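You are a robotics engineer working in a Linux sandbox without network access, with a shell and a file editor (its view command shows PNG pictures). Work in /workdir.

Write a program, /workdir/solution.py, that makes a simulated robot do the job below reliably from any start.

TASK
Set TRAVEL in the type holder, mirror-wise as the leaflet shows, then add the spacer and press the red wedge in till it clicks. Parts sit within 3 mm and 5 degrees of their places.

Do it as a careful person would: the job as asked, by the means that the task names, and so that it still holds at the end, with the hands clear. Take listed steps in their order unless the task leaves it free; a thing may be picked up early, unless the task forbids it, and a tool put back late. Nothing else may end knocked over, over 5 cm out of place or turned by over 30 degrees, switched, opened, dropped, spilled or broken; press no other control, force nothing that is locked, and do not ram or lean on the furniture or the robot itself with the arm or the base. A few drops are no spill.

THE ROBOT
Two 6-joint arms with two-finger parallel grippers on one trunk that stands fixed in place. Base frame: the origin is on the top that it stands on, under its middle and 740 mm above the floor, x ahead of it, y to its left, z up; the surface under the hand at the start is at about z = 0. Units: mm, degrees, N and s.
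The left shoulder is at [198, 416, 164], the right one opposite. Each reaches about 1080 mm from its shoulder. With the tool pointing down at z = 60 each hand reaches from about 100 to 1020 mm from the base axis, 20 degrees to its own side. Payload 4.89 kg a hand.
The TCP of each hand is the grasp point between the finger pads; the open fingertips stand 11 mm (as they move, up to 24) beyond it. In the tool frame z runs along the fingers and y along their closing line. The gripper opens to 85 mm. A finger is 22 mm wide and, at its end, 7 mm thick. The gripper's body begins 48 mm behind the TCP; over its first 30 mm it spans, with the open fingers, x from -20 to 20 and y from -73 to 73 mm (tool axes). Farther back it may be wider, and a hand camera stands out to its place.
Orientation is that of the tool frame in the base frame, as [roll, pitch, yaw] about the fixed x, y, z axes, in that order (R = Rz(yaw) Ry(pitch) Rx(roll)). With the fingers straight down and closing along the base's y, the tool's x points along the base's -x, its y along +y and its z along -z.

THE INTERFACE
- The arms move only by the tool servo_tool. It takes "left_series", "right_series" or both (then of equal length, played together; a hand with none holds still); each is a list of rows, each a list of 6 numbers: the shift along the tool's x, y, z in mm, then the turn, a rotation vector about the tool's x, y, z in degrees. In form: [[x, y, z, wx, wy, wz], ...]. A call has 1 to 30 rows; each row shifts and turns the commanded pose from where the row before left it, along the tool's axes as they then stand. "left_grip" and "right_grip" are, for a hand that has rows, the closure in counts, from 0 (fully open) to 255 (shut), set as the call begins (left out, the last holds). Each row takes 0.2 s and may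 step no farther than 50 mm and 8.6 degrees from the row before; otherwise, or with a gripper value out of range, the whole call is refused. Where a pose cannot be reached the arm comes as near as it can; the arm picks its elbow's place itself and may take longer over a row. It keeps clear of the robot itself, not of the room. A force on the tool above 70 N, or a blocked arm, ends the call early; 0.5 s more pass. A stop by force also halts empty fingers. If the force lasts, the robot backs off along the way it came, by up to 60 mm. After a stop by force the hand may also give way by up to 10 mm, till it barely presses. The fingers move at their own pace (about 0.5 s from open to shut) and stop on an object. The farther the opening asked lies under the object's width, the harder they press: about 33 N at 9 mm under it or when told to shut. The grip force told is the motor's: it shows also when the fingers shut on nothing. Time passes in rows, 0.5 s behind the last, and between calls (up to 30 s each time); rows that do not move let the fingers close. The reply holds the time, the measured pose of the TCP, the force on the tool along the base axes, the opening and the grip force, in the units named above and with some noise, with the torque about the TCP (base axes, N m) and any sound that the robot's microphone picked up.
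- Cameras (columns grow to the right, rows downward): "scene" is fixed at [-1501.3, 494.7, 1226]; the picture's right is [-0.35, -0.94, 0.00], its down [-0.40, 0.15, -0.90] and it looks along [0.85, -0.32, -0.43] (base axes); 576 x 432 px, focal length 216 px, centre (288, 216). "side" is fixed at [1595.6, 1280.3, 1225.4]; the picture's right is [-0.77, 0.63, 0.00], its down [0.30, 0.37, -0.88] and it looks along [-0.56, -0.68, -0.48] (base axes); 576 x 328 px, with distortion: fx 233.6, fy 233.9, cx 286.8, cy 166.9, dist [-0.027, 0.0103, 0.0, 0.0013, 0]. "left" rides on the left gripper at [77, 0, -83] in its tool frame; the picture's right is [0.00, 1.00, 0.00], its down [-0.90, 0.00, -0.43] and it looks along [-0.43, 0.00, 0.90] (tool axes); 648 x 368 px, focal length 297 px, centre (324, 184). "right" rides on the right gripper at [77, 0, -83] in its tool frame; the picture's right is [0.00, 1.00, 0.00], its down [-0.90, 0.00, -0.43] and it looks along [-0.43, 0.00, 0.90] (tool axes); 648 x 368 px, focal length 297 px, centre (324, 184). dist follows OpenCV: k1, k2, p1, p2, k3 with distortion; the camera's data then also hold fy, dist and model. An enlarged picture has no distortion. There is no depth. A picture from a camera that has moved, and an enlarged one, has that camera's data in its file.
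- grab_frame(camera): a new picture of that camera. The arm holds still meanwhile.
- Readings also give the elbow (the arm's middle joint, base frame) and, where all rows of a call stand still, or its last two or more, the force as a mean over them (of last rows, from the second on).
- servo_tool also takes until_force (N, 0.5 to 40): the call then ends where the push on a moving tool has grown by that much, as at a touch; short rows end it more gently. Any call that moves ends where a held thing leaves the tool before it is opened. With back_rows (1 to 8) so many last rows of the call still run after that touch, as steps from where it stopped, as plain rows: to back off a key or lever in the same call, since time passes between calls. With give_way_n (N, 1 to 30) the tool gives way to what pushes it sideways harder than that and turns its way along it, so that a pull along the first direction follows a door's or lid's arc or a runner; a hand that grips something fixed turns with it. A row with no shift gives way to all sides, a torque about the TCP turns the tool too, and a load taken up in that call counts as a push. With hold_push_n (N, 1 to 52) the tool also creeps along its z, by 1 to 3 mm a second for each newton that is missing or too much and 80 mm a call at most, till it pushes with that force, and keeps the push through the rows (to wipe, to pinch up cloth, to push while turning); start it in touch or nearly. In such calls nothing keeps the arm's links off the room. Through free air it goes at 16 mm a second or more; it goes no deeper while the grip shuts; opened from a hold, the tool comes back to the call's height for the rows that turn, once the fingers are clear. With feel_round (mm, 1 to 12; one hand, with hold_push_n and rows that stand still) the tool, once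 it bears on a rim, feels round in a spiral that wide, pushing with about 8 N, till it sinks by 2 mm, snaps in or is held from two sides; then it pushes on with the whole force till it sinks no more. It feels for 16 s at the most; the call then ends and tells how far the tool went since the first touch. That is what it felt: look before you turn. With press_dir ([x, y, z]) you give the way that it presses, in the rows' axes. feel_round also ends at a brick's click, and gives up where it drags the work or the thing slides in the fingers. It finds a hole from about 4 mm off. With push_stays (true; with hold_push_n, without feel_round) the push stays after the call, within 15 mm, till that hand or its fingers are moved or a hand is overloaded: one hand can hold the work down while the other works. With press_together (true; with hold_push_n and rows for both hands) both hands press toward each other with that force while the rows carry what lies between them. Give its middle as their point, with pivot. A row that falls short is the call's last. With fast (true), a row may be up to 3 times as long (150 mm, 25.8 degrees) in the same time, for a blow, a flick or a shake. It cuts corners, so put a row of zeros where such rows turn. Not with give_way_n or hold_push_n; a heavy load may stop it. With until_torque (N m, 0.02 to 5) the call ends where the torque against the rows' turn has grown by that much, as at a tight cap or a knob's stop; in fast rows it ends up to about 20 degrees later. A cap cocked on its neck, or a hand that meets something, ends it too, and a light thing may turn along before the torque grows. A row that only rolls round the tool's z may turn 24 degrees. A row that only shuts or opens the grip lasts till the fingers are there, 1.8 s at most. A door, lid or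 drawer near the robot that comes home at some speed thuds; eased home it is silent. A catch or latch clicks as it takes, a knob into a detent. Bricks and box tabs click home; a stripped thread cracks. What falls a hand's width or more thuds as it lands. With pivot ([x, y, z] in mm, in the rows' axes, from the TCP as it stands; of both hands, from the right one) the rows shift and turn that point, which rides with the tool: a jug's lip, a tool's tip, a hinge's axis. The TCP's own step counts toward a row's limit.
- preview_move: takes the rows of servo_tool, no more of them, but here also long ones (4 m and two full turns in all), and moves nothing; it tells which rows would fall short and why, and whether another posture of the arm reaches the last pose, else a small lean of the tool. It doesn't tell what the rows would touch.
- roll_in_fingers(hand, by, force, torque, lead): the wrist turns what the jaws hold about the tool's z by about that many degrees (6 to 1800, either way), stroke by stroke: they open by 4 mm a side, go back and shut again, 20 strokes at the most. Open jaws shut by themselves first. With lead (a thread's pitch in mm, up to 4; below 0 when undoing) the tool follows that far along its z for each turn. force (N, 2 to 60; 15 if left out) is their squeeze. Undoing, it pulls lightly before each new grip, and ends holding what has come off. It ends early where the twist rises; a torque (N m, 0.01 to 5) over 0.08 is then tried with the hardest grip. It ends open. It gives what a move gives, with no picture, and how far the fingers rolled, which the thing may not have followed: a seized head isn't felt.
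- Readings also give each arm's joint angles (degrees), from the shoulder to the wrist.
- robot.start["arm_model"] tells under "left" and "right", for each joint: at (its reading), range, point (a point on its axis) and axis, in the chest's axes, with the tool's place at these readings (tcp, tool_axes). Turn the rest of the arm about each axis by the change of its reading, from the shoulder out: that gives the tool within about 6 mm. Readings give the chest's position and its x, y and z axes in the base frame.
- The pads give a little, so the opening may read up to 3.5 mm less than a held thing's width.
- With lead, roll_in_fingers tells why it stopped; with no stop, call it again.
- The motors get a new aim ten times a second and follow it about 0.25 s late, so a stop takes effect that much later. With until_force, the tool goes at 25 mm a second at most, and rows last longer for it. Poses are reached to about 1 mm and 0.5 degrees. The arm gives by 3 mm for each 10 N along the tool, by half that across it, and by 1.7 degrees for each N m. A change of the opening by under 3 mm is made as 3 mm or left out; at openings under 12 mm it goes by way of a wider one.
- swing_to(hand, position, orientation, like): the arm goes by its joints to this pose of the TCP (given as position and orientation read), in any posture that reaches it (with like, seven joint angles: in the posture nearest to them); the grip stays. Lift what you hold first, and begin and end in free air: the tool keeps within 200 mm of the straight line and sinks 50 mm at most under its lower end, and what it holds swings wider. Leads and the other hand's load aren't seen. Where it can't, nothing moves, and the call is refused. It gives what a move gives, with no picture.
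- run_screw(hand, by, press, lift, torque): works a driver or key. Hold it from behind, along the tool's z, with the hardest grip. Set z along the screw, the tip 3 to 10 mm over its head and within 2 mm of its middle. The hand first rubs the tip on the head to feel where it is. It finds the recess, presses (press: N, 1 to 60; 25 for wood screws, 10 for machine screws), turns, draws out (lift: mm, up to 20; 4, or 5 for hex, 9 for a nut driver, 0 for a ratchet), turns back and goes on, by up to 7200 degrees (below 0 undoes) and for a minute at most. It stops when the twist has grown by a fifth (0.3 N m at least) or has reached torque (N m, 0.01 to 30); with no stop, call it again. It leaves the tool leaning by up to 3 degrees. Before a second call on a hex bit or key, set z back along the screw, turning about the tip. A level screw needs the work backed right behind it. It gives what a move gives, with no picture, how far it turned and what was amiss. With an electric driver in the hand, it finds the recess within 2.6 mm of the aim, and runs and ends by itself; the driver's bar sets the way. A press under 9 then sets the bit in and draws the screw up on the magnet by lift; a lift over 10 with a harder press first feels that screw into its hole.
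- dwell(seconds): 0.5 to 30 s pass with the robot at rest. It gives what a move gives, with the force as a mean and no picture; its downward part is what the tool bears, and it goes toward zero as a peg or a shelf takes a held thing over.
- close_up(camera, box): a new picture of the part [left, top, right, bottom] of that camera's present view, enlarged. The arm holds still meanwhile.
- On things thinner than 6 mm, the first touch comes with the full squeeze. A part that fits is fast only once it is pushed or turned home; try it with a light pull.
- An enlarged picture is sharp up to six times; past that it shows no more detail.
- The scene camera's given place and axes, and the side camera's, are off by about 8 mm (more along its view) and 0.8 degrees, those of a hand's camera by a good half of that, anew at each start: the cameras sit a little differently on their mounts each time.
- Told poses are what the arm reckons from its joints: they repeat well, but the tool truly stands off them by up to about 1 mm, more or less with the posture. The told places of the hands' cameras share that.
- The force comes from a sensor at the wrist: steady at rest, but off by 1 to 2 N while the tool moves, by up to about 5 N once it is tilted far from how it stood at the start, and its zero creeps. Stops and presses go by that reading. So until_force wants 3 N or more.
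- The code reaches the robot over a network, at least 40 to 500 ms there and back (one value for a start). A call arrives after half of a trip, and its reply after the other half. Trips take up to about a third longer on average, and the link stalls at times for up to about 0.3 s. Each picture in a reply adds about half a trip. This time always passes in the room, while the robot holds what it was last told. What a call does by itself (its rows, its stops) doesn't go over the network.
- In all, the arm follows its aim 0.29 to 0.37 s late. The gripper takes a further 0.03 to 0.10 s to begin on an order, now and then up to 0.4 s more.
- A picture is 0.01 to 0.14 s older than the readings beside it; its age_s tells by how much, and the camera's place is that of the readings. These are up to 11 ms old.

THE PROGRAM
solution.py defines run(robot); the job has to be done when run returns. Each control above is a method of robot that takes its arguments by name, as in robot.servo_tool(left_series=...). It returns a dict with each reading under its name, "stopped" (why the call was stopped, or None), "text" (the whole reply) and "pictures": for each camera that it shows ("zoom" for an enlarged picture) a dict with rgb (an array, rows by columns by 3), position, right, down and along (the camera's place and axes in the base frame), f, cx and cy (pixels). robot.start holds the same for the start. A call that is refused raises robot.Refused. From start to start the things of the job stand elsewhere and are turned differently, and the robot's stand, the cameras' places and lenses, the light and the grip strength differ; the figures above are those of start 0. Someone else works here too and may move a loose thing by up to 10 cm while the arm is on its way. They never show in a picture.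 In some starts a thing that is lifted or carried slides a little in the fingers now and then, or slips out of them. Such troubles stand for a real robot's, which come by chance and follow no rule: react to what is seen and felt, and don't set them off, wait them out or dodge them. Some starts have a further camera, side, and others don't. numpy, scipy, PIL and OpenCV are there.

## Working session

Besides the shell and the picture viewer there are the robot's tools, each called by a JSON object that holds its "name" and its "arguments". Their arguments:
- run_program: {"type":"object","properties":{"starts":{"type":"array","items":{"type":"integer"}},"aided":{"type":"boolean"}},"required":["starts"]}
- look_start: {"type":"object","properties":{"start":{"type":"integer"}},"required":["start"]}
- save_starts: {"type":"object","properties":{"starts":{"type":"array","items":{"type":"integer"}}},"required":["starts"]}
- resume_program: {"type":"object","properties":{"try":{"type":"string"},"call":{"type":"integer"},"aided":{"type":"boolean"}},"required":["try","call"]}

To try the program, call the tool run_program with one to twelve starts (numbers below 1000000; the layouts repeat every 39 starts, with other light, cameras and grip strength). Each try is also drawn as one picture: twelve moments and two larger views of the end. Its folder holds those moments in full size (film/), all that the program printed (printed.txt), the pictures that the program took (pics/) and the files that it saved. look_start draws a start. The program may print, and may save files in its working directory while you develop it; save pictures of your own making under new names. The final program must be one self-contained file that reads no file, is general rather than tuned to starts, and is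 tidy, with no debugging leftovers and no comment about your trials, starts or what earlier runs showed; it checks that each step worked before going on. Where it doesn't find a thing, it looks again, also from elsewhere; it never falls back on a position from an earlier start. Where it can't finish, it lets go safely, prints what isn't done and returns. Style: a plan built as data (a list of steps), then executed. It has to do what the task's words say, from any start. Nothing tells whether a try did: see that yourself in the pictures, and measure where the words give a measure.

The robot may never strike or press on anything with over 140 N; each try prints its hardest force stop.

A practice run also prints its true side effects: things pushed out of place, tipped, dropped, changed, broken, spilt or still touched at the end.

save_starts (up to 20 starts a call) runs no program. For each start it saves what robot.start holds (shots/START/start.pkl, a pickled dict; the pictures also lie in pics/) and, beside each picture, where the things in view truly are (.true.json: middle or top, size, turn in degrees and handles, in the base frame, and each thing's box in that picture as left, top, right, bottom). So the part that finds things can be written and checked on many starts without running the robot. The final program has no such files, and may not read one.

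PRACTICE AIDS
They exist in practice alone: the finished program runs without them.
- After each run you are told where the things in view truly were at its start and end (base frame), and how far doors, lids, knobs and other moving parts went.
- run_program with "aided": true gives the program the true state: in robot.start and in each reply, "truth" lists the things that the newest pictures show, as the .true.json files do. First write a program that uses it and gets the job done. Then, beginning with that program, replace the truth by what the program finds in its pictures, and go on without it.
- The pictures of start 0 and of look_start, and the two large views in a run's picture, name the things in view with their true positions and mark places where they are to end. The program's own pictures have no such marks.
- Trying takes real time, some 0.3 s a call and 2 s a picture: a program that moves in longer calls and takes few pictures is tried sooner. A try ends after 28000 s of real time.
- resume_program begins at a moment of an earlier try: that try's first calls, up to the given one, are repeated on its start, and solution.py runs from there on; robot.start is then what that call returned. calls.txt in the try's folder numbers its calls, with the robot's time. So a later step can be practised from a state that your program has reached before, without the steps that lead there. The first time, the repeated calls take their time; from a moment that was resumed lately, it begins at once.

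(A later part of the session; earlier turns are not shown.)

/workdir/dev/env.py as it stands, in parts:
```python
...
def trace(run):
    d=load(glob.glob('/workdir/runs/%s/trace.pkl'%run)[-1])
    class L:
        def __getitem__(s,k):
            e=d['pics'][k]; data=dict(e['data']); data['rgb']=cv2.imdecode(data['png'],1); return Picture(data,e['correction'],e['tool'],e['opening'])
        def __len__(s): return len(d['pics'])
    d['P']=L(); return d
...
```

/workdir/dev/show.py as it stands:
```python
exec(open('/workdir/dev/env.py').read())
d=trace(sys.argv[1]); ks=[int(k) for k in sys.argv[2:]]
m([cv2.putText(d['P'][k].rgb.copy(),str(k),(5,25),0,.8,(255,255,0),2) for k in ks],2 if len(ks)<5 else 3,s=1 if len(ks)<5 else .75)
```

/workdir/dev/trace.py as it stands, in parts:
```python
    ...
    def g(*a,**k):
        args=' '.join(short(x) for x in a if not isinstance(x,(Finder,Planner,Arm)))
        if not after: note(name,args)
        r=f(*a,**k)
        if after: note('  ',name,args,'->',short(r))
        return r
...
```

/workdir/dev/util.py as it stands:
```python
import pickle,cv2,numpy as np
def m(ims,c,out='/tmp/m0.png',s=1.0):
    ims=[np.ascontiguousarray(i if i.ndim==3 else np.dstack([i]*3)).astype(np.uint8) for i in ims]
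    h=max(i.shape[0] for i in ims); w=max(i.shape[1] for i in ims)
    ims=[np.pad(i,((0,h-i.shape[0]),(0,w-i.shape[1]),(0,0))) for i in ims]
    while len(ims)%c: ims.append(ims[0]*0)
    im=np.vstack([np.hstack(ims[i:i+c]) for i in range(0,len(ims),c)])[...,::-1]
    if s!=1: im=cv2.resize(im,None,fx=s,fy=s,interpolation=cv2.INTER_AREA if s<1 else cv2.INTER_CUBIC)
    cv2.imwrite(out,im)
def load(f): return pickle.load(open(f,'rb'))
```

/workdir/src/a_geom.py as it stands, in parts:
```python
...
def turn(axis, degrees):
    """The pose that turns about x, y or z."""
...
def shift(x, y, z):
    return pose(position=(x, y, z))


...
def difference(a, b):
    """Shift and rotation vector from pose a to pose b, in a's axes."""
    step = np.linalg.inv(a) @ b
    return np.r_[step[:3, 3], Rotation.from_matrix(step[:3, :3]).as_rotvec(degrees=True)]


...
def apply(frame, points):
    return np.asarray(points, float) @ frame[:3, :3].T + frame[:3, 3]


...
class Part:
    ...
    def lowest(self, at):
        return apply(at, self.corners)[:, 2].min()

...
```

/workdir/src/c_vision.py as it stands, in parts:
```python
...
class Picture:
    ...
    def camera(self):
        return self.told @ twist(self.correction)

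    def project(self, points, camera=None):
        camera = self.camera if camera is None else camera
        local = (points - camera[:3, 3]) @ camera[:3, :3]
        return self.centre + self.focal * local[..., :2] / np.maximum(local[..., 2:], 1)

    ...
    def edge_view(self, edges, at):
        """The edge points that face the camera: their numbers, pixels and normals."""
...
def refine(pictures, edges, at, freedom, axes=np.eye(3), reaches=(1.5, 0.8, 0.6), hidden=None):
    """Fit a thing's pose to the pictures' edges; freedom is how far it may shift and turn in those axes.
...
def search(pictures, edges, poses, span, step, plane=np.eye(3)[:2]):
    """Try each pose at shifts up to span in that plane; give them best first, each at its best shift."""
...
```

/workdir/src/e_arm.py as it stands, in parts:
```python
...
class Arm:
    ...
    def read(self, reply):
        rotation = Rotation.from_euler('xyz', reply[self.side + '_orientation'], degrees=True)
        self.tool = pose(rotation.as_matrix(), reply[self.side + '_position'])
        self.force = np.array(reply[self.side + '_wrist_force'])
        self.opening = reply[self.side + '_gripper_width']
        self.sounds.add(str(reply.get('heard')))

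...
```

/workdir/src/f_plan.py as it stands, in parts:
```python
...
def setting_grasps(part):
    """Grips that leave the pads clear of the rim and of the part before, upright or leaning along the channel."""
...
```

```bash
cd /workdir; sed -n 440,545p runs/021_start3/log.txt | cut -c1-230; python dev/show.py 021_start3 102 103 105 107
```

```text
 339.5    pic 95 f 520
 339.5    has_slid pic95 L [320.4 371.3  62.4][ -0.1  -0.1 -89.7] -> False
 340.7      send left 2 open None {} -> [320.  375.6  93. ][-179.9    0.1   89.8] miss [0.6 0.2 0.2] F [-0.2  0.4  0.5] w 16.8 slot [-2.77  0.07 29.84]  
 343.0      send left 11 open None {'until_force': 5} -> [320.  375.3  64.5][-179.9    0.2   89.8] miss [ 0.3  0.2 -3.8] F [-0.4  0.3  1. ] w 16.8 slot [-2.41  0.07  1.35] stopped in row 11 (left hand): the force on the tool chang
 343.9      send left 1 open None {} -> [320.1 375.2  65.3][-179.9    0.1   89.8] miss [-0.1  0.1 -0.3] F [-0.3  0.3  0.3] w 16.8 slot [-2.37  0.17  2.14]  
 345.6      send left 3 open None {'until_force': 4} -> [320.1 371.7  64.9][-179.9    0.1   89.8] miss [2.4 0.1 0.2] F [-0.4  1.1  0.6] w 16.8 slot [1.13 0.17 1.74] stopped in row 3 (left hand): the force on the tool changed by as
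 345.6 release L G([-4.5  0.  37.2][180.   0. 180.] w17 c0) [319.8 367.5  26. ][  0.   0. -90.]
 346.7      send left 1 open 24.0 {} -> [320.1 371.7  64.9][-179.9    0.1   89.8] miss [-0.  0.  0.] F [-0.2  0.5  0.6] w 24.1 slot [1.13 0.17 1.74]  
 347.5      send left 4 open None {} -> [320.1 371.7 115. ][-179.9    0.1   89.8] miss [-0.  -0.  -0.1] F [0.  0.2 0.2] w 24.1   
 348.1    pic 96 f 1466
 348.2      confirms pic96 L Fit([320.1 368.2  26. ][  0.    0.  -90.5] 0.99 90) leg 0.62 True [ 0.09  0.27  0.06  0.    0.   -0.5 ]
 348.2    resight L [319.8 367.5  26. ][  0.   0. -90.] -> True
 348.2 advance spacer
 348.7    next_move  -> [right,[178.3 315.5   0. ][ 0.  -0.  38.2],G([-5.5  0.  37.2][180.   0. 180.] w17 c0),None]
 352.3      send left 30 open None {} -> [194.8 743.9 340.3][-179.9    0.3 -150. ] miss [ 2.1 -0.3 -0.3] F [0.1 0.  0.6] w 24.1   
 355.3      send left 25 open None {} -> [-301.1  698.   381.4][179.8  -0.1 -30.1] miss [ 0.   2.3 -1.4] F [-0.4  0.5  0.6] w 24.1   
 355.3 pick spacer [178.3 315.5   0. ][ 0.  -0.  38.2] G([-5.5  0.  37.2][180.   0. 180.] w17 c0)
 358.6      send right 30 open 25.0 {} -> [173.7 312.7  86.8][-179.9   -0.3 -141.9] miss [-0.2  0.7  0.4] F [-0.1 -0.2  0.2] w 24.1   
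 359.2    pic 97 f 1667
 359.2      confirms pic97 spacer Fit([178.  315.8  -0.1][ 0.  -0.  38.2] 0.92 63)  True 
 359.2    resight spacer [178.3 315.5   0. ][ 0.  -0.  38.2] -> True
 360.1      send right 3 open None {} -> [174.  312.7  67.6][-179.9   -0.3 -141.9] miss [-0.4  0.1 -0.5] F [0.1 0.3 0.7] w 24.1   
 361.3      send right 7 open None {'until_force': 5} -> [174.  312.3  37.3][ 179.6    0.1 -141.9] miss [-0.2 -0.2 -0.2] F [-0.6  0.7  0.3] w 24.1   
 362.2      send right 1 open 5.0 {} -> [174.  312.3  37.4][ 179.6    0.1 -141.9] miss [-0.1 -0.1 -0.2] F [-0.8  0.6  0.7] w 16.8   
 363.6      send right 4 open None {} -> [173.9 313.3  87. ][-179.9    0.2 -141.9] miss [-0.7  0.6  0.1] F [-0.4 -0.7 -0.5] w 16.8   
 363.6 insert spacer G([-5.5  0.  37.2][180.   0. 180.] w17 c0)
 367.9      send right 23 open None {} -> [320.  390.2 100. ][-179.9    0.2   90. ] miss [ 0.3  0.2 -0.8] F [-0.7  0.3  0.4] w 16.8 slot [-3.13  0.1  36.85]  
 368.7    pic 98 f 579
 368.7    has_slid pic98 spacer [319.9 384.6  62.8][ -0.1  -0.2 -90. ] -> False
 369.9      send right 2 open None {} -> [319.6 390.   93.5][-179.9    0.1   90. ] miss [ 0.  -0.1 -0.3] F [-1.4  0.7 -0.4] w 16.8 slot [-3.   -0.3  30.34]  
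 372.2      send right 11 open None {'until_force': 5} -> [319.5 390.2  65.9][-179.9    0.2   90. ] miss [ 0.2 -0.2 -5.2] F [-0.2 -0.8  1.6] w 16.8 slot [-3.13 -0.4   2.75] stopped in row 11 (right hand): the force on the tool cha
 373.2      send right 1 open None {} -> [319.5 390.2  65.9][-179.9    0.2   90. ] miss [0.  0.  0.5] F [-0.2 -0.9  1. ] w 16.8 slot [-3.13 -0.4   2.75]  
 374.7      send right 4 open None {'until_force': 4} -> [319.3 387.1  66.8][-179.9    0.1   90. ] miss [ 2.9 -0.2 -0.6] F [ 0.1  1.5 -0.4] w 16.8 slot [-0.1  -0.61  3.64] stopped in row 4 (right hand): the force on the tool chang
 374.7 release spacer G([-5.5  0.  37.2][180.   0. 180.] w17 c0) [319.7 381.5  26. ][  0.    0.  -89.9]
 375.9      send right 1 open 24.0 {} -> [319.3 387.2  66.7][-179.9    0.1   90. ] miss [0.1 0.  0.1] F [0.1 0.2 0. ] w 24.1 slot [-0.2  -0.61  3.54]  
 376.7      send right 4 open None {} -> [319.3 387.4 116.4][-179.9    0.1   90. ] miss [0.3 0.  0.4] F [-0.5 -0.3  0. ] w 24.1   
 377.4    pic 99 f 1698
 377.4      confirms pic99 spacer Fit([319.7 381.4  26. ][  0.    0.  -89.8] 1.00 52)  True [ 0.   -0.1  -0.03  0.    0.    0.15]
 377.4    resight spacer [319.7 381.5  26. ][  0.    0.  -89.9] -> True
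 377.4 check_row 7
 381.0      send right 30 open 85.0 {} -> [326.9 358.1 128.1][179.9   0.1 -99.8] miss [-0.  -0.4 -0.3] F [-0.1  0.4 -0.3] w 85.3   
 383.1      send right 18 open 85.0 {} -> [330.4 339.5 134.7][-179.9    0.     0. ] miss [ 1.1  0.2 -0.3] F [-1.  -0.7  0.7] w 85.3   
 383.7    pic 100 f 809
 383.8      confirms pic100 T Fit([320.2 289.8  26. ][  0.    0.  -89.5] 0.94 77) leg 0.80 True [-0.27  0.29  0.    0.    0.    0.51]
 383.8    resight T [319.9 289.5  26. ][  0.   0. -90.] pic100 -> True
 383.8      confirms pic100 R Fit([320.  305.6  26. ][  0.    0.  -89.8] 0.82 59) leg 0.75 True [-0.26  0.12 -0.01  0.    0.    0.2 ]
 383.8    resight R [319.9 305.3  26. ][  0.   0. -90.] pic100 -> True
 383.8      confirms pic100 A Fit([320.1 322.   25.9][  0.    0.  -90.2] 0.74 45) leg 0.73 True [-0.02  0.22 -0.04  0.    0.   -0.2 ]
 383.8    resight A [319.9 321.9  26. ][  0.   0. -90.] pic100 -> True
 383.8      confirms pic100 V Fit([320.2 338.2  26. ][  0.    0.  -90.2] 0.68 29) leg 0.82 True [ 0.15  0.39 -0.01  0.    0.   -0.17]
 383.8    resight V [319.9 338.3  26. ][  0.   0. -90.] pic100 -> True
 383.8      confirms pic100 E Fit([320.3 353.4  26. ][  0.    0.  -90.3] 0.73 44) leg 0.81 True [ 0.31  0.41 -0.03  0.    0.   -0.31]
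 383.8    resight E [319.9 353.7  26. ][  0.   0. -90.] pic100 -> True
 383.9      confirms pic100 L Fit([318.  367.7  25.9][  0.    0.  -89.2] 0.62 18) leg 0.07 False [ 0.55 -1.8  -0.05  0.    0.    0.81]
 383.9    resight L [319.8 368.3  26. ][  0.   0. -90.] pic100 -> False
 383.9      confirms pic100 spacer Fit([319.8 381.   25.9][  0.    0.  -89.9] 1.00 40)  True [ 0.47 -0.05 -0.07  0.    0.    0.13]
 383.9    resight spacer [319.8 381.4  26. ][  0.   0. -90.] pic100 -> True
 385.9      send right 17 open 85.0 {} -> [319.5 248.6 209.3][180.   12.2 -89.8] miss [0.7 0.4 0.1] F [-0.8  0.2 -0.1] w 85.3   
 386.5    pic 101 f 851
 386.6      confirms pic101 L Fit([319.7 367.7  26.1][  0.    0.  -88.4] 0.76 37) leg 0.72 True [ 0.54 -0.1   0.09  0.    0.    1.54]
 386.6    resight L [319.8 368.3  26. ][  0.   0. -90.] pic101 -> True
 386.6 advance wedge
 387.3    next_move  -> [right,[307.1 203.5   2.2][ -0.  -77.1  42.8],G([18.5  0.  35.9][180.   53.5   0. ] w17 c76),[190. 340.  -0.][  0.   0. -90.]]
 387.3 pick wedge [307.1 203.5   2.2][ -0.  -77.1  42.8] G([18.5  0.  35.9][180.   53.5   0. ] w17 c76)
 390.2      send right 24 open 25.0 {} -> [284.6 182.3  78.5][179.8 -23.6  42.6] miss [ 0.   0.3 -0.2] F [0.3 0.5 0.4] w 25.5   
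 390.9    pic 102 f 1527
 391.0      confirms pic102 wedge Fit([306.7 203.1   2.2][  0.  -77.1  42.8] 0.86 30)  True 
 391.0    resight wedge [307.1 203.5   2.2][ -0.  -77.1  42.8] -> True
 391.8      send right 2 open None {} -> [283.9 181.6  59. ][179.8 -23.5  43.1] miss [-0.2  0.3 -0.9] F [ 0.3 -0.8 -0.3] w 25.5   
 392.9      send right 7 open None {'until_force': 5} -> [284.  181.6  27.9][179.8 -23.5  43.1] miss [-0.6  0.4  0.2] F [ 0.6 -0.3 -0.5] w 25.5   
 393.7      send right 1 open 5.0 {} -> [284.  181.5  27.8][179.8 -23.5  43.1] miss [-0.5  0.3  0.2] F [ 1.1 -0.3 -0.2] w 17.1   
 395.2      send right 4 open None {} -> [284.4 182.7  78. ][179.9 -23.6  42.6] miss [ 0.4 -0.2  0.5] F [ 0.4  0.  -0.2] w 16.8   
 395.2 put_down wedge G([18.5  0.  35.9][180.   53.5   0. ] w17 c76) [190. 340.  -0.][  0.   0. -90.]
 399.9      send right 27 open None {} -> [189.8 321.6  86.7][179.9  53.6 -90.1] miss [-0.7  0.2 -0.4] F [-1.3 -1.2 -3.2] w 16.8   
 400.9      send right 2 open None {} -> [190.  321.3  50.2][179.9  53.6 -90.1] miss [-0.2  0.  -0.3] F [-1.3 -1.1 -2.1] w 16.8   
 403.1      send right 11 open None {'until_force': 4} -> [189.7 321.5  34.9][179.9  53.7 -90.1] miss [-0.8  0.3 -0.6] F [-1.9 -0.9  0.7] w 16.8   
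 403.1 release wedge G([18.5  0.  35.9][180.   53.5   0. ] w17 c76) [190. 340.  -0.][  0.   0. -90.]
 403.9      send right 1 open 24.0 {} -> [189.9 321.4  33.6][179.9  53.7 -90.1] miss [ 0.6 -0.   0.3] F [-1.8 -0.8 -1.7] w 23.5   
 404.7      send right 4 open None {} -> [189.8 321.4  84.5][179.9  53.7 -90.1] miss [-0.4  0.1 -0.3] F [-1.4 -1.8 -2.8] w 23.5   
 405.3    pic 103 f 1107
 405.3      confirms pic103 wedge Fit([190.2 332.6  -0. ][  0.    0.  -90.4] 0.38 -19)  False 
 405.3    resight wedge [190. 340.  -0.][  0.   0. -90.] -> False
 405.3 lose wedge [190.   340.    -0.01]
 405.3 TROUBLE set the wedge it did not stay as it was put
 405.3 recover 
 406.1      send right 2 open None {} -> [189.8 321.6 109.4][179.9  53.7 -90.1] miss [0.4 0.1 0.5] F [-1.4 -0.6 -2.3] w 23.5   
 406.1 advance wedge
 406.1 find [wedge] [[190.   340.     9.99]]
 408.4      send right 19 open 85.0 {} -> [243.  340.2 197.9][179.8   0.2   0. ] miss [ 0.4 -0.2 -0.4] F [-1.1 -0.4  0.8] w 85.3   
 409.0    pic 104 f 297
 409.7    pic 105 f 1335
 409.9    hints pic104 wedge -> [[190.12 336.45   6.63]]
 410.5 inspect wedge [190.12 336.45   6.63]
 411.8      send right 5 open 85.0 {} -> [199.6 336.9 104.4][-179.9   -0.1    0. ] miss [ 0.1 -0.4 -0.4] F [-0.1 -0.7  0.7] w 85.3   
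 412.5    pic 106 f 297
 413.1    pic 107 f 1321
 415.7      send right 23 open 85.0 {} -> [144.8 258.5 179.3][-179.9   11.9 -119.8] miss [-0.3  0.3 -0.1] F [ 0.2 -0.3 -0.5] w 85.3   
 416.4    pic 108 f 297
 417.1    pic 109 f 1783
 420.7      send right 28 open 85.0 {} -> [189.9 389.  203.8][180.    0.   89.9] miss [-0.1 -0.2 -9.6] F [-0.1 -0.5  0.7] w 85.3   
 420.7 TROUBLE set the wedge the arm fell short of its aim
 420.7 recover 
 421.3      send right 1 open None {} -> [189.9 389.  204. ][180.    0.   89.9] miss [ 0.   0.  -0.2] F [ 0.  -0.5  0.7] w 85.3   
 421.3 advance wedge
 421.3 find [wedge] [[190.   340.     9.99]]
 425.0      send right 30 open 85.0 {} -> [224.4 359.2 220.3][179.9   0.1 -99.7] miss [ 0.2 -0.1 -0.3] F [-0.2 -0.3 -0.1] w 85.3   
```

View /tmp/m0.png

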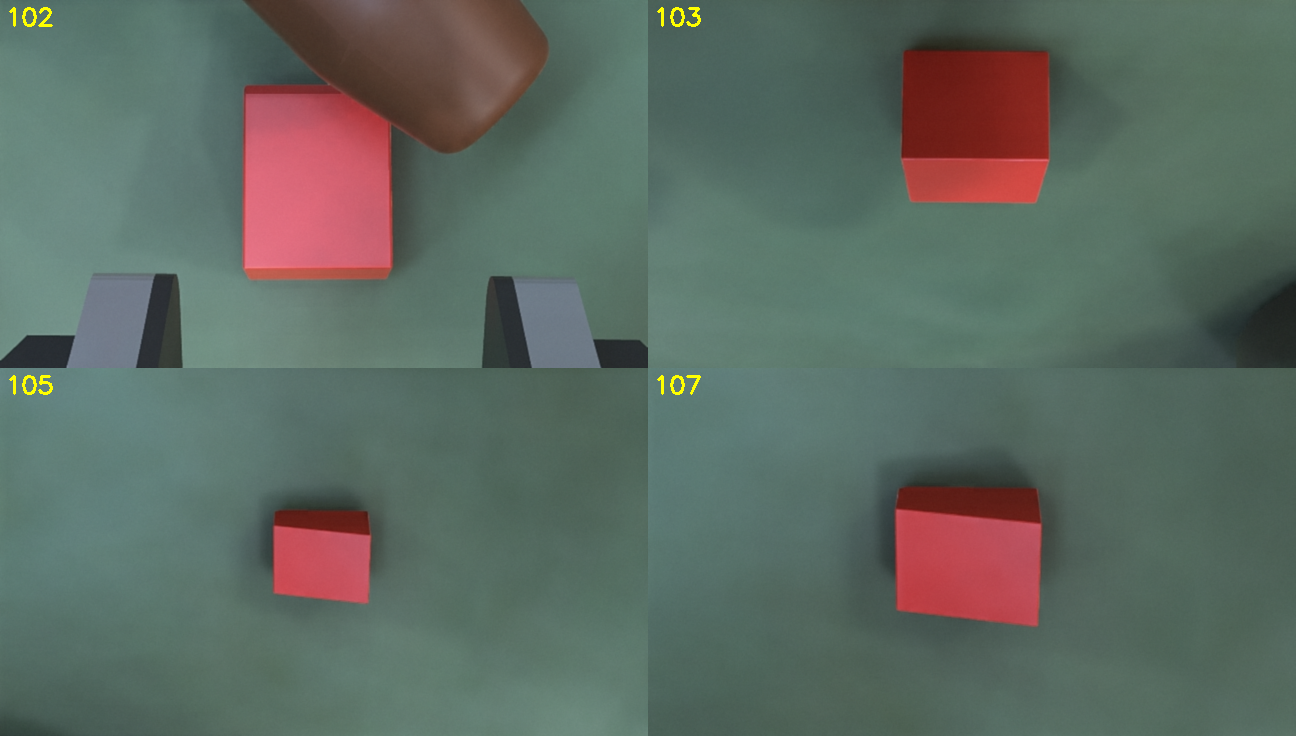

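```bash
cd /workdir; head -5 runs/021_start3/calls.txt | cut -c1-200; grep -c . runs/021_start3/calls.txt; sed -n 285,310p runs/021_start3/calls.txt | cut -c1-160; ls dev; cat dev/t_plan.py
```

```text
1 1.7 s servo_tool
2 3.4 s servo_tool
3 7.3 s servo_tool
4 10.8 s servo_tool
5 11.3 s grab_frame
430
285 668.0 s servo_tool
286 675.2 s servo_tool
287 679.8 s servo_tool
288 680.2 s grab_frame
289 680.8 s close_up
290 684.1 s servo_tool
291 684.5 s grab_frame
292 685.0 s close_up
293 690.9 s servo_tool
294 691.3 s grab_frame
295 691.8 s close_up
296 698.7 s servo_tool
297 699.9 s servo_tool
298 707.0 s servo_tool
299 711.8 s servo_tool
300 712.1 s grab_frame
301 712.7 s close_up
302 716.0 s servo_tool
303 716.4 s grab_frame
304 717.0 s close_up
305 722.9 s servo_tool
306 723.4 s grab_frame
307 724.1 s close_up
308 730.9 s servo_tool
309 732.2 s servo_tool
310 739.3 s servo_tool
arm0.py
cal1.pkl
cal10.pkl
cal13.pkl
cal19.pkl
cal23.pkl
cal24.pkl
cal27.pkl
cal3.pkl
cal35.pkl
cal7.pkl
env.py
explore1.py
explore2.py
explore3.py
explore4.py
explore5.py
explore6.py
explore7.py
fit_reach.py
fit_reach2.py
fit_reach3.py
gather1.py
glyphs.pkl
lib.py
lq.pkl
m1.py
m2.py
m3.py
m4.py
m5.py
m6.py
meas.py
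mont.py
phys1.py
phys2.py
phys3.py
phys4.py
probe2.py
reach.pkl
show.py
t_cal.py
t_held.py
t_holder.py
t_kin.py
t_match.py
t_match2.py
t_plan.py
t_reach.py
t_spots.py
trace.py
util.py
x32.pkl
x32b.pkl
exec(open('/workdir/dev/env.py').read())
PS=make_parts(); P={p.name:p for p in PS}
for n in ('T','spacer','wedge'): print(n,[(round(g.cost),g.tool[:3,3].round(1).tolist()) for g in setting_grasps(P[n])[::2]])
def scene_of(st):
    d=g1(st); H,c=load('dev/cal%d.pkl'%st); d['correction'][:]=c
    sc=Scene(); sc.holder=H; sc.pictures=[p for t,p in d['pics'][:3]]
    for k,v in d['truth'].items():
        x,y,_=v['centre']
        if 'brass' in k:
            n=k[13].upper(); p=P.get(n,P['A']); at=p.resting(p.faces[0],x,y,v['yaw'],sc.table+5); sc.case.append(grown(apply(at,p.corners),70))
            if n in P: sc.places[p]=at
            else: sc.spares.append(grown(apply(at,p.corners),1.5))
        if 'spacer' in k: p=P['spacer']; sc.places[p]=p.resting(p.faces[0],x,y,v['yaw'],sc.table)
        if 'wedge' in k: p=P['wedge']; sc.places[p]=p.resting(p.faces[3],x,y,v['yaw'],sc.table)
    sc.chart(); return sc
def chart_im(sc):
    im=cv2.applyColorMap(np.uint8(np.clip(sc.heights,0,300)*.85),cv2.COLORMAP_JET)[...,::-1].copy(); im[sc.bare&(sc.heights<0)]=(0,90,0)
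    im=cv2.resize(im,None,fx=4,fy=4,interpolation=cv2.INTER_NEAREST); f=lambda p:((np.asarray(p)[...,:2]-MAP_CORNER)/CELL*4+2)[...,::-1].astype(np.int32)
    for h in sc.holder_hulls()+sc.part_hulls()+sc.spares: cv2.polylines(im,[cv2.convexHull(f(h))],True,(255,255,255))
    for k,s in enumerate(sc.free_spots(None)): cv2.putText(im,str(k),tuple(f(s)+(-4,4)),0,.4,(255,255,0))
    return im[120:480,160:660]
if __name__=='__main__':
  ims=[]
  for st in G1:
    sc=scene_of(st); ims.append(chart_im(sc)); side='left'; o='%d H%s'%(st,sc.holder[:2,3].round())
    t0=time.time()
    for part in PS:
        if part not in sc.places: continue
        o+=' | '+part.name[0]
        for k in range(4):
            pl=Planner(sc,part,side,[])
            try: mv=pl.next_move()
            except Trouble as e: o+=' FAIL'; sc.places[part]=sc.holder@part.place; break
            side=mv.side; tilt=angle_between((mv.start@mv.grasp.tool)[:3,2],-UP)
            o+=' %s%d%s'%(side[0].upper(),round(tilt),'!'*CARES.index(pl.care))
            if mv.goal is None: o+='m%d'%reach_margin(side,sc.holder@part.place@mv.grasp.tool); sc.places[part]=sc.holder@part.place; break
            sc.places[part]=mv.goal
    pl=Planner(sc,PS[-1],side,[]); s,t=pl.press(apply(sc.holder@PS[-1].place,(0,0,23))); o+=' press %s%d'%(s[0],angle_between(t[:3,2],-UP))
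    print(o,'%.0fs'%(time.time()-t0))
  m(ims,4)
```

```bash
cd /workdir; cat dev/t_held.py; grep -n "has_slid\| insert " runs/021_start3/log.txt | cut -c1-200; grep -n "slot" runs/021_start3/log.txt | grep "until_force': 5" | sed 's/.*slot/slot/' | cut -c1-60
```

```text
exec(open('/workdir/dev/env.py').read())
PS=make_parts(); c=np.array(load('dev/x32b.pkl')[:6]); H = shift(320.18, 340.66, 37.1) @ turn('z', -89.91)
d=load('runs/013_start32/phys1.pkl'); ims=[]; rng=np.random.default_rng(0); sc=Scene(); sc.holder=H
for k,part in enumerate(PS[:7]):
    e=d[4*k+2][1]; p=Picture(e,c,e['tool'],e['width']); tool=e['tool']
    off = -(11 - part.width / 2 + 0.5)
    G=min((tool_pose((off, 0, 37.2), h) for h in (0,180)),key=lambda G:np.linalg.norm(difference(H@G,tool)[3:]))
    at=tool@np.linalg.inv(G)
    f=lambda x,z,t:'01'[int(has_slid(p,part,at@shift(x,0,z+17)@turn('y',t)@shift(0,0,-17)))]
    print(part.name,f(0,0,0),'x',''.join(f(x,0,0) for x in range(-8,9)),'z',''.join(f(0,z,0) for z in range(-8,9)),'t',''.join(f(0,0,t) for t in range(-24,25,3)),end=' ')
    e=d[4*k+3][1]; p=Picture(e,c,e['tool'],e['width'])
    f=match([p],part,[H@part.place],5,sc.room().hides,(2,2,2,0,0,3)); print('   seated %.2f'%f.share,difference(H@part.place,f.at))
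    sc.places[part]=f.at
182: 122.1 insert T G([-4.   0.  37.2][180.   0. 180.] w17 c0)
185: 125.4    has_slid pic59 T [320.3 292.2  59.8][  0.1   0.5 -89.9] -> True
303: 211.5 insert T G([-4.   0.  37.2][180.   0. 180.] w17 c0)
307: 220.2    has_slid pic80 T [320.5 292.6  63.1][  0.1   0.  -90. ] -> False
332: 242.6 insert R G([-3.5  0.  37.2][180.   0. 180.] w17 c0)
335: 248.4    has_slid pic83 R [319.6 308.4  63.6][  0.1  -0.4 -90. ] -> False
358: 267.4 insert A G([-3.2  0.  37.2][180.   0. 180.] w17 c0)
362: 275.7    has_slid pic86 A [320.  325.2  59.9][ -0.    0.1 -89.7] -> False
384: 290.2 insert V G([-3.8  0.  37.2][180.   0. 180.] w17 c0)
387: 292.8    has_slid pic89 V [319.6 341.2  61.7][ -0.2   0.2 -89.7] -> False
413: 313.0 insert E G([-4.2  0.  37.2][180.   0. 180.] w17 c0)
416: 316.8    has_slid pic92 E [320.1 357.4  61.6][ -0.    0.2 -89.9] -> False
438: 334.3 insert L G([-4.5  0.  37.2][180.   0. 180.] w17 c0)
441: 339.5    has_slid pic95 L [320.4 371.3  62.4][ -0.1  -0.1 -89.7] -> False
465: 363.6 insert spacer G([-5.5  0.  37.2][180.   0. 180.] w17 c0)
468: 368.7    has_slid pic98 spacer [319.9 384.6  62.8][ -0.1  -0.2 -90. ] -> False
slot [-3.31 -0.   -0.27]  
slot [-3.29 -0.09  3.03] stopped in row 12 (left hand): the 
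slot [-3.08  0.23  0.13] stopped in row 11 (left hand): the 
slot [-2.51  0.    8.94] stopped in row 9 (left hand): the f
slot [-2.57  0.6   9.32] stopped in row 4 (left hand): the f
slot [-1.91 -0.01 -0.36] stopped in row 6 (left hand): the f
slot [-2.42  0.06 -0.08] stopped in row 11 (left hand): the 
slot [-2.41  0.07  1.35] stopped in row 11 (left hand): the 
slot [-3.13 -0.4   2.75] stopped in row 11 (right hand): the
```

```bash
cd /workdir; cat > dev/t_held2.py <<'E'
exec(open('/workdir/dev/env.py').read())
d=trace('021_start3'); ims=[]
def held_pose(picture,part,at):
    pivot=at@shift(*part.middle)
    ray=pivot[:3,3]-picture.camera[:3,3]; ray/=np.linalg.norm(ray)
    poses=[pivot@turn('y',t)@shift(*-part.middle) for t in range(-30,31,5)]
    plane=np.array([np.cross(at[:3,1],ray),0.1*at[:3,1]])
    return max((refine([picture],part.edges,a,(3,0.5,3,1,5,1),at[:3,:3],reaches=(1.5,1,0.8,0.6)) for a in search([picture],part.edges,poses,7.5,1.25,plane)[:3]),key=lambda f:f.evidence)
for k,n in ((59,'T'),(80,'T'),(83,'R'),(86,'A'),(89,'V'),(92,'E'),(95,'L'),(98,'spacer')):
    p=d['P'][k]; part=PN[n]; tool=d['pics'][k]['tool']
    at=min((tool@np.linalg.inv(g.tool) for g in setting_grasps(part) if g.cost<5),key=lambda a:np.linalg.norm(difference(d['holder'],a)[3:]))
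    f=held_pose(p,part,at); print(k,n,'%.2f'%f.share,f.evidence,difference(at@shift(*part.middle),f.at@shift(*part.middle)), 'low %.1f'%(part.lowest(f.at)-part.lowest(at)))
    c=p.project(apply(at,part.middle)).astype(int); im=cv2.resize(p.rgb,None,fx=3,fy=3,interpolation=cv2.INTER_CUBIC)
    sh,px,_=p.edge_view(part.edges,f.at)
    for q in px: cv2.circle(im,tuple(((q+.5)*3).astype(int)),1,(255,0,255),-1)
    im=np.pad(im,((200,200),(0,0),(0,0))); ims.append(im[c[1]*3:c[1]*3+400,c[0]*3-160:c[0]*3+160])
m(ims,4)
E
python dev/t_held2.py
```

```text
59 T 0.94 78 [ 0.31 -0.09 -4.53  0.09 -0.69 -0.12] low -4.5
80 T 0.94 71 [ 1.36 -0.23 -0.33 -0.17 -1.78  0.13] low -0.6
83 R 0.90 75 [-0.31  0.2  -3.45 -0.01  4.08 -0.02] low -3.9
86 A 0.95 79 [ 1.07 -0.02 -1.18  0.12 -1.33 -0.07] low -1.4
89 V 0.93 69 [ 0.45  0.39 -1.28 -0.1  -1.14  0.  ] low -1.4
92 E 0.90 76 [ 0.68  0.01 -1.24  0.2  -1.27  0.07] low -1.4
95 L 0.94 73 [-0.1  -0.04 -2.5   0.26 -0.71 -0.13] low -2.6
98 spacer 0.91 38 [-0.42  0.06 -1.58 -0.17 -0.33  0.14] low -1.6
```

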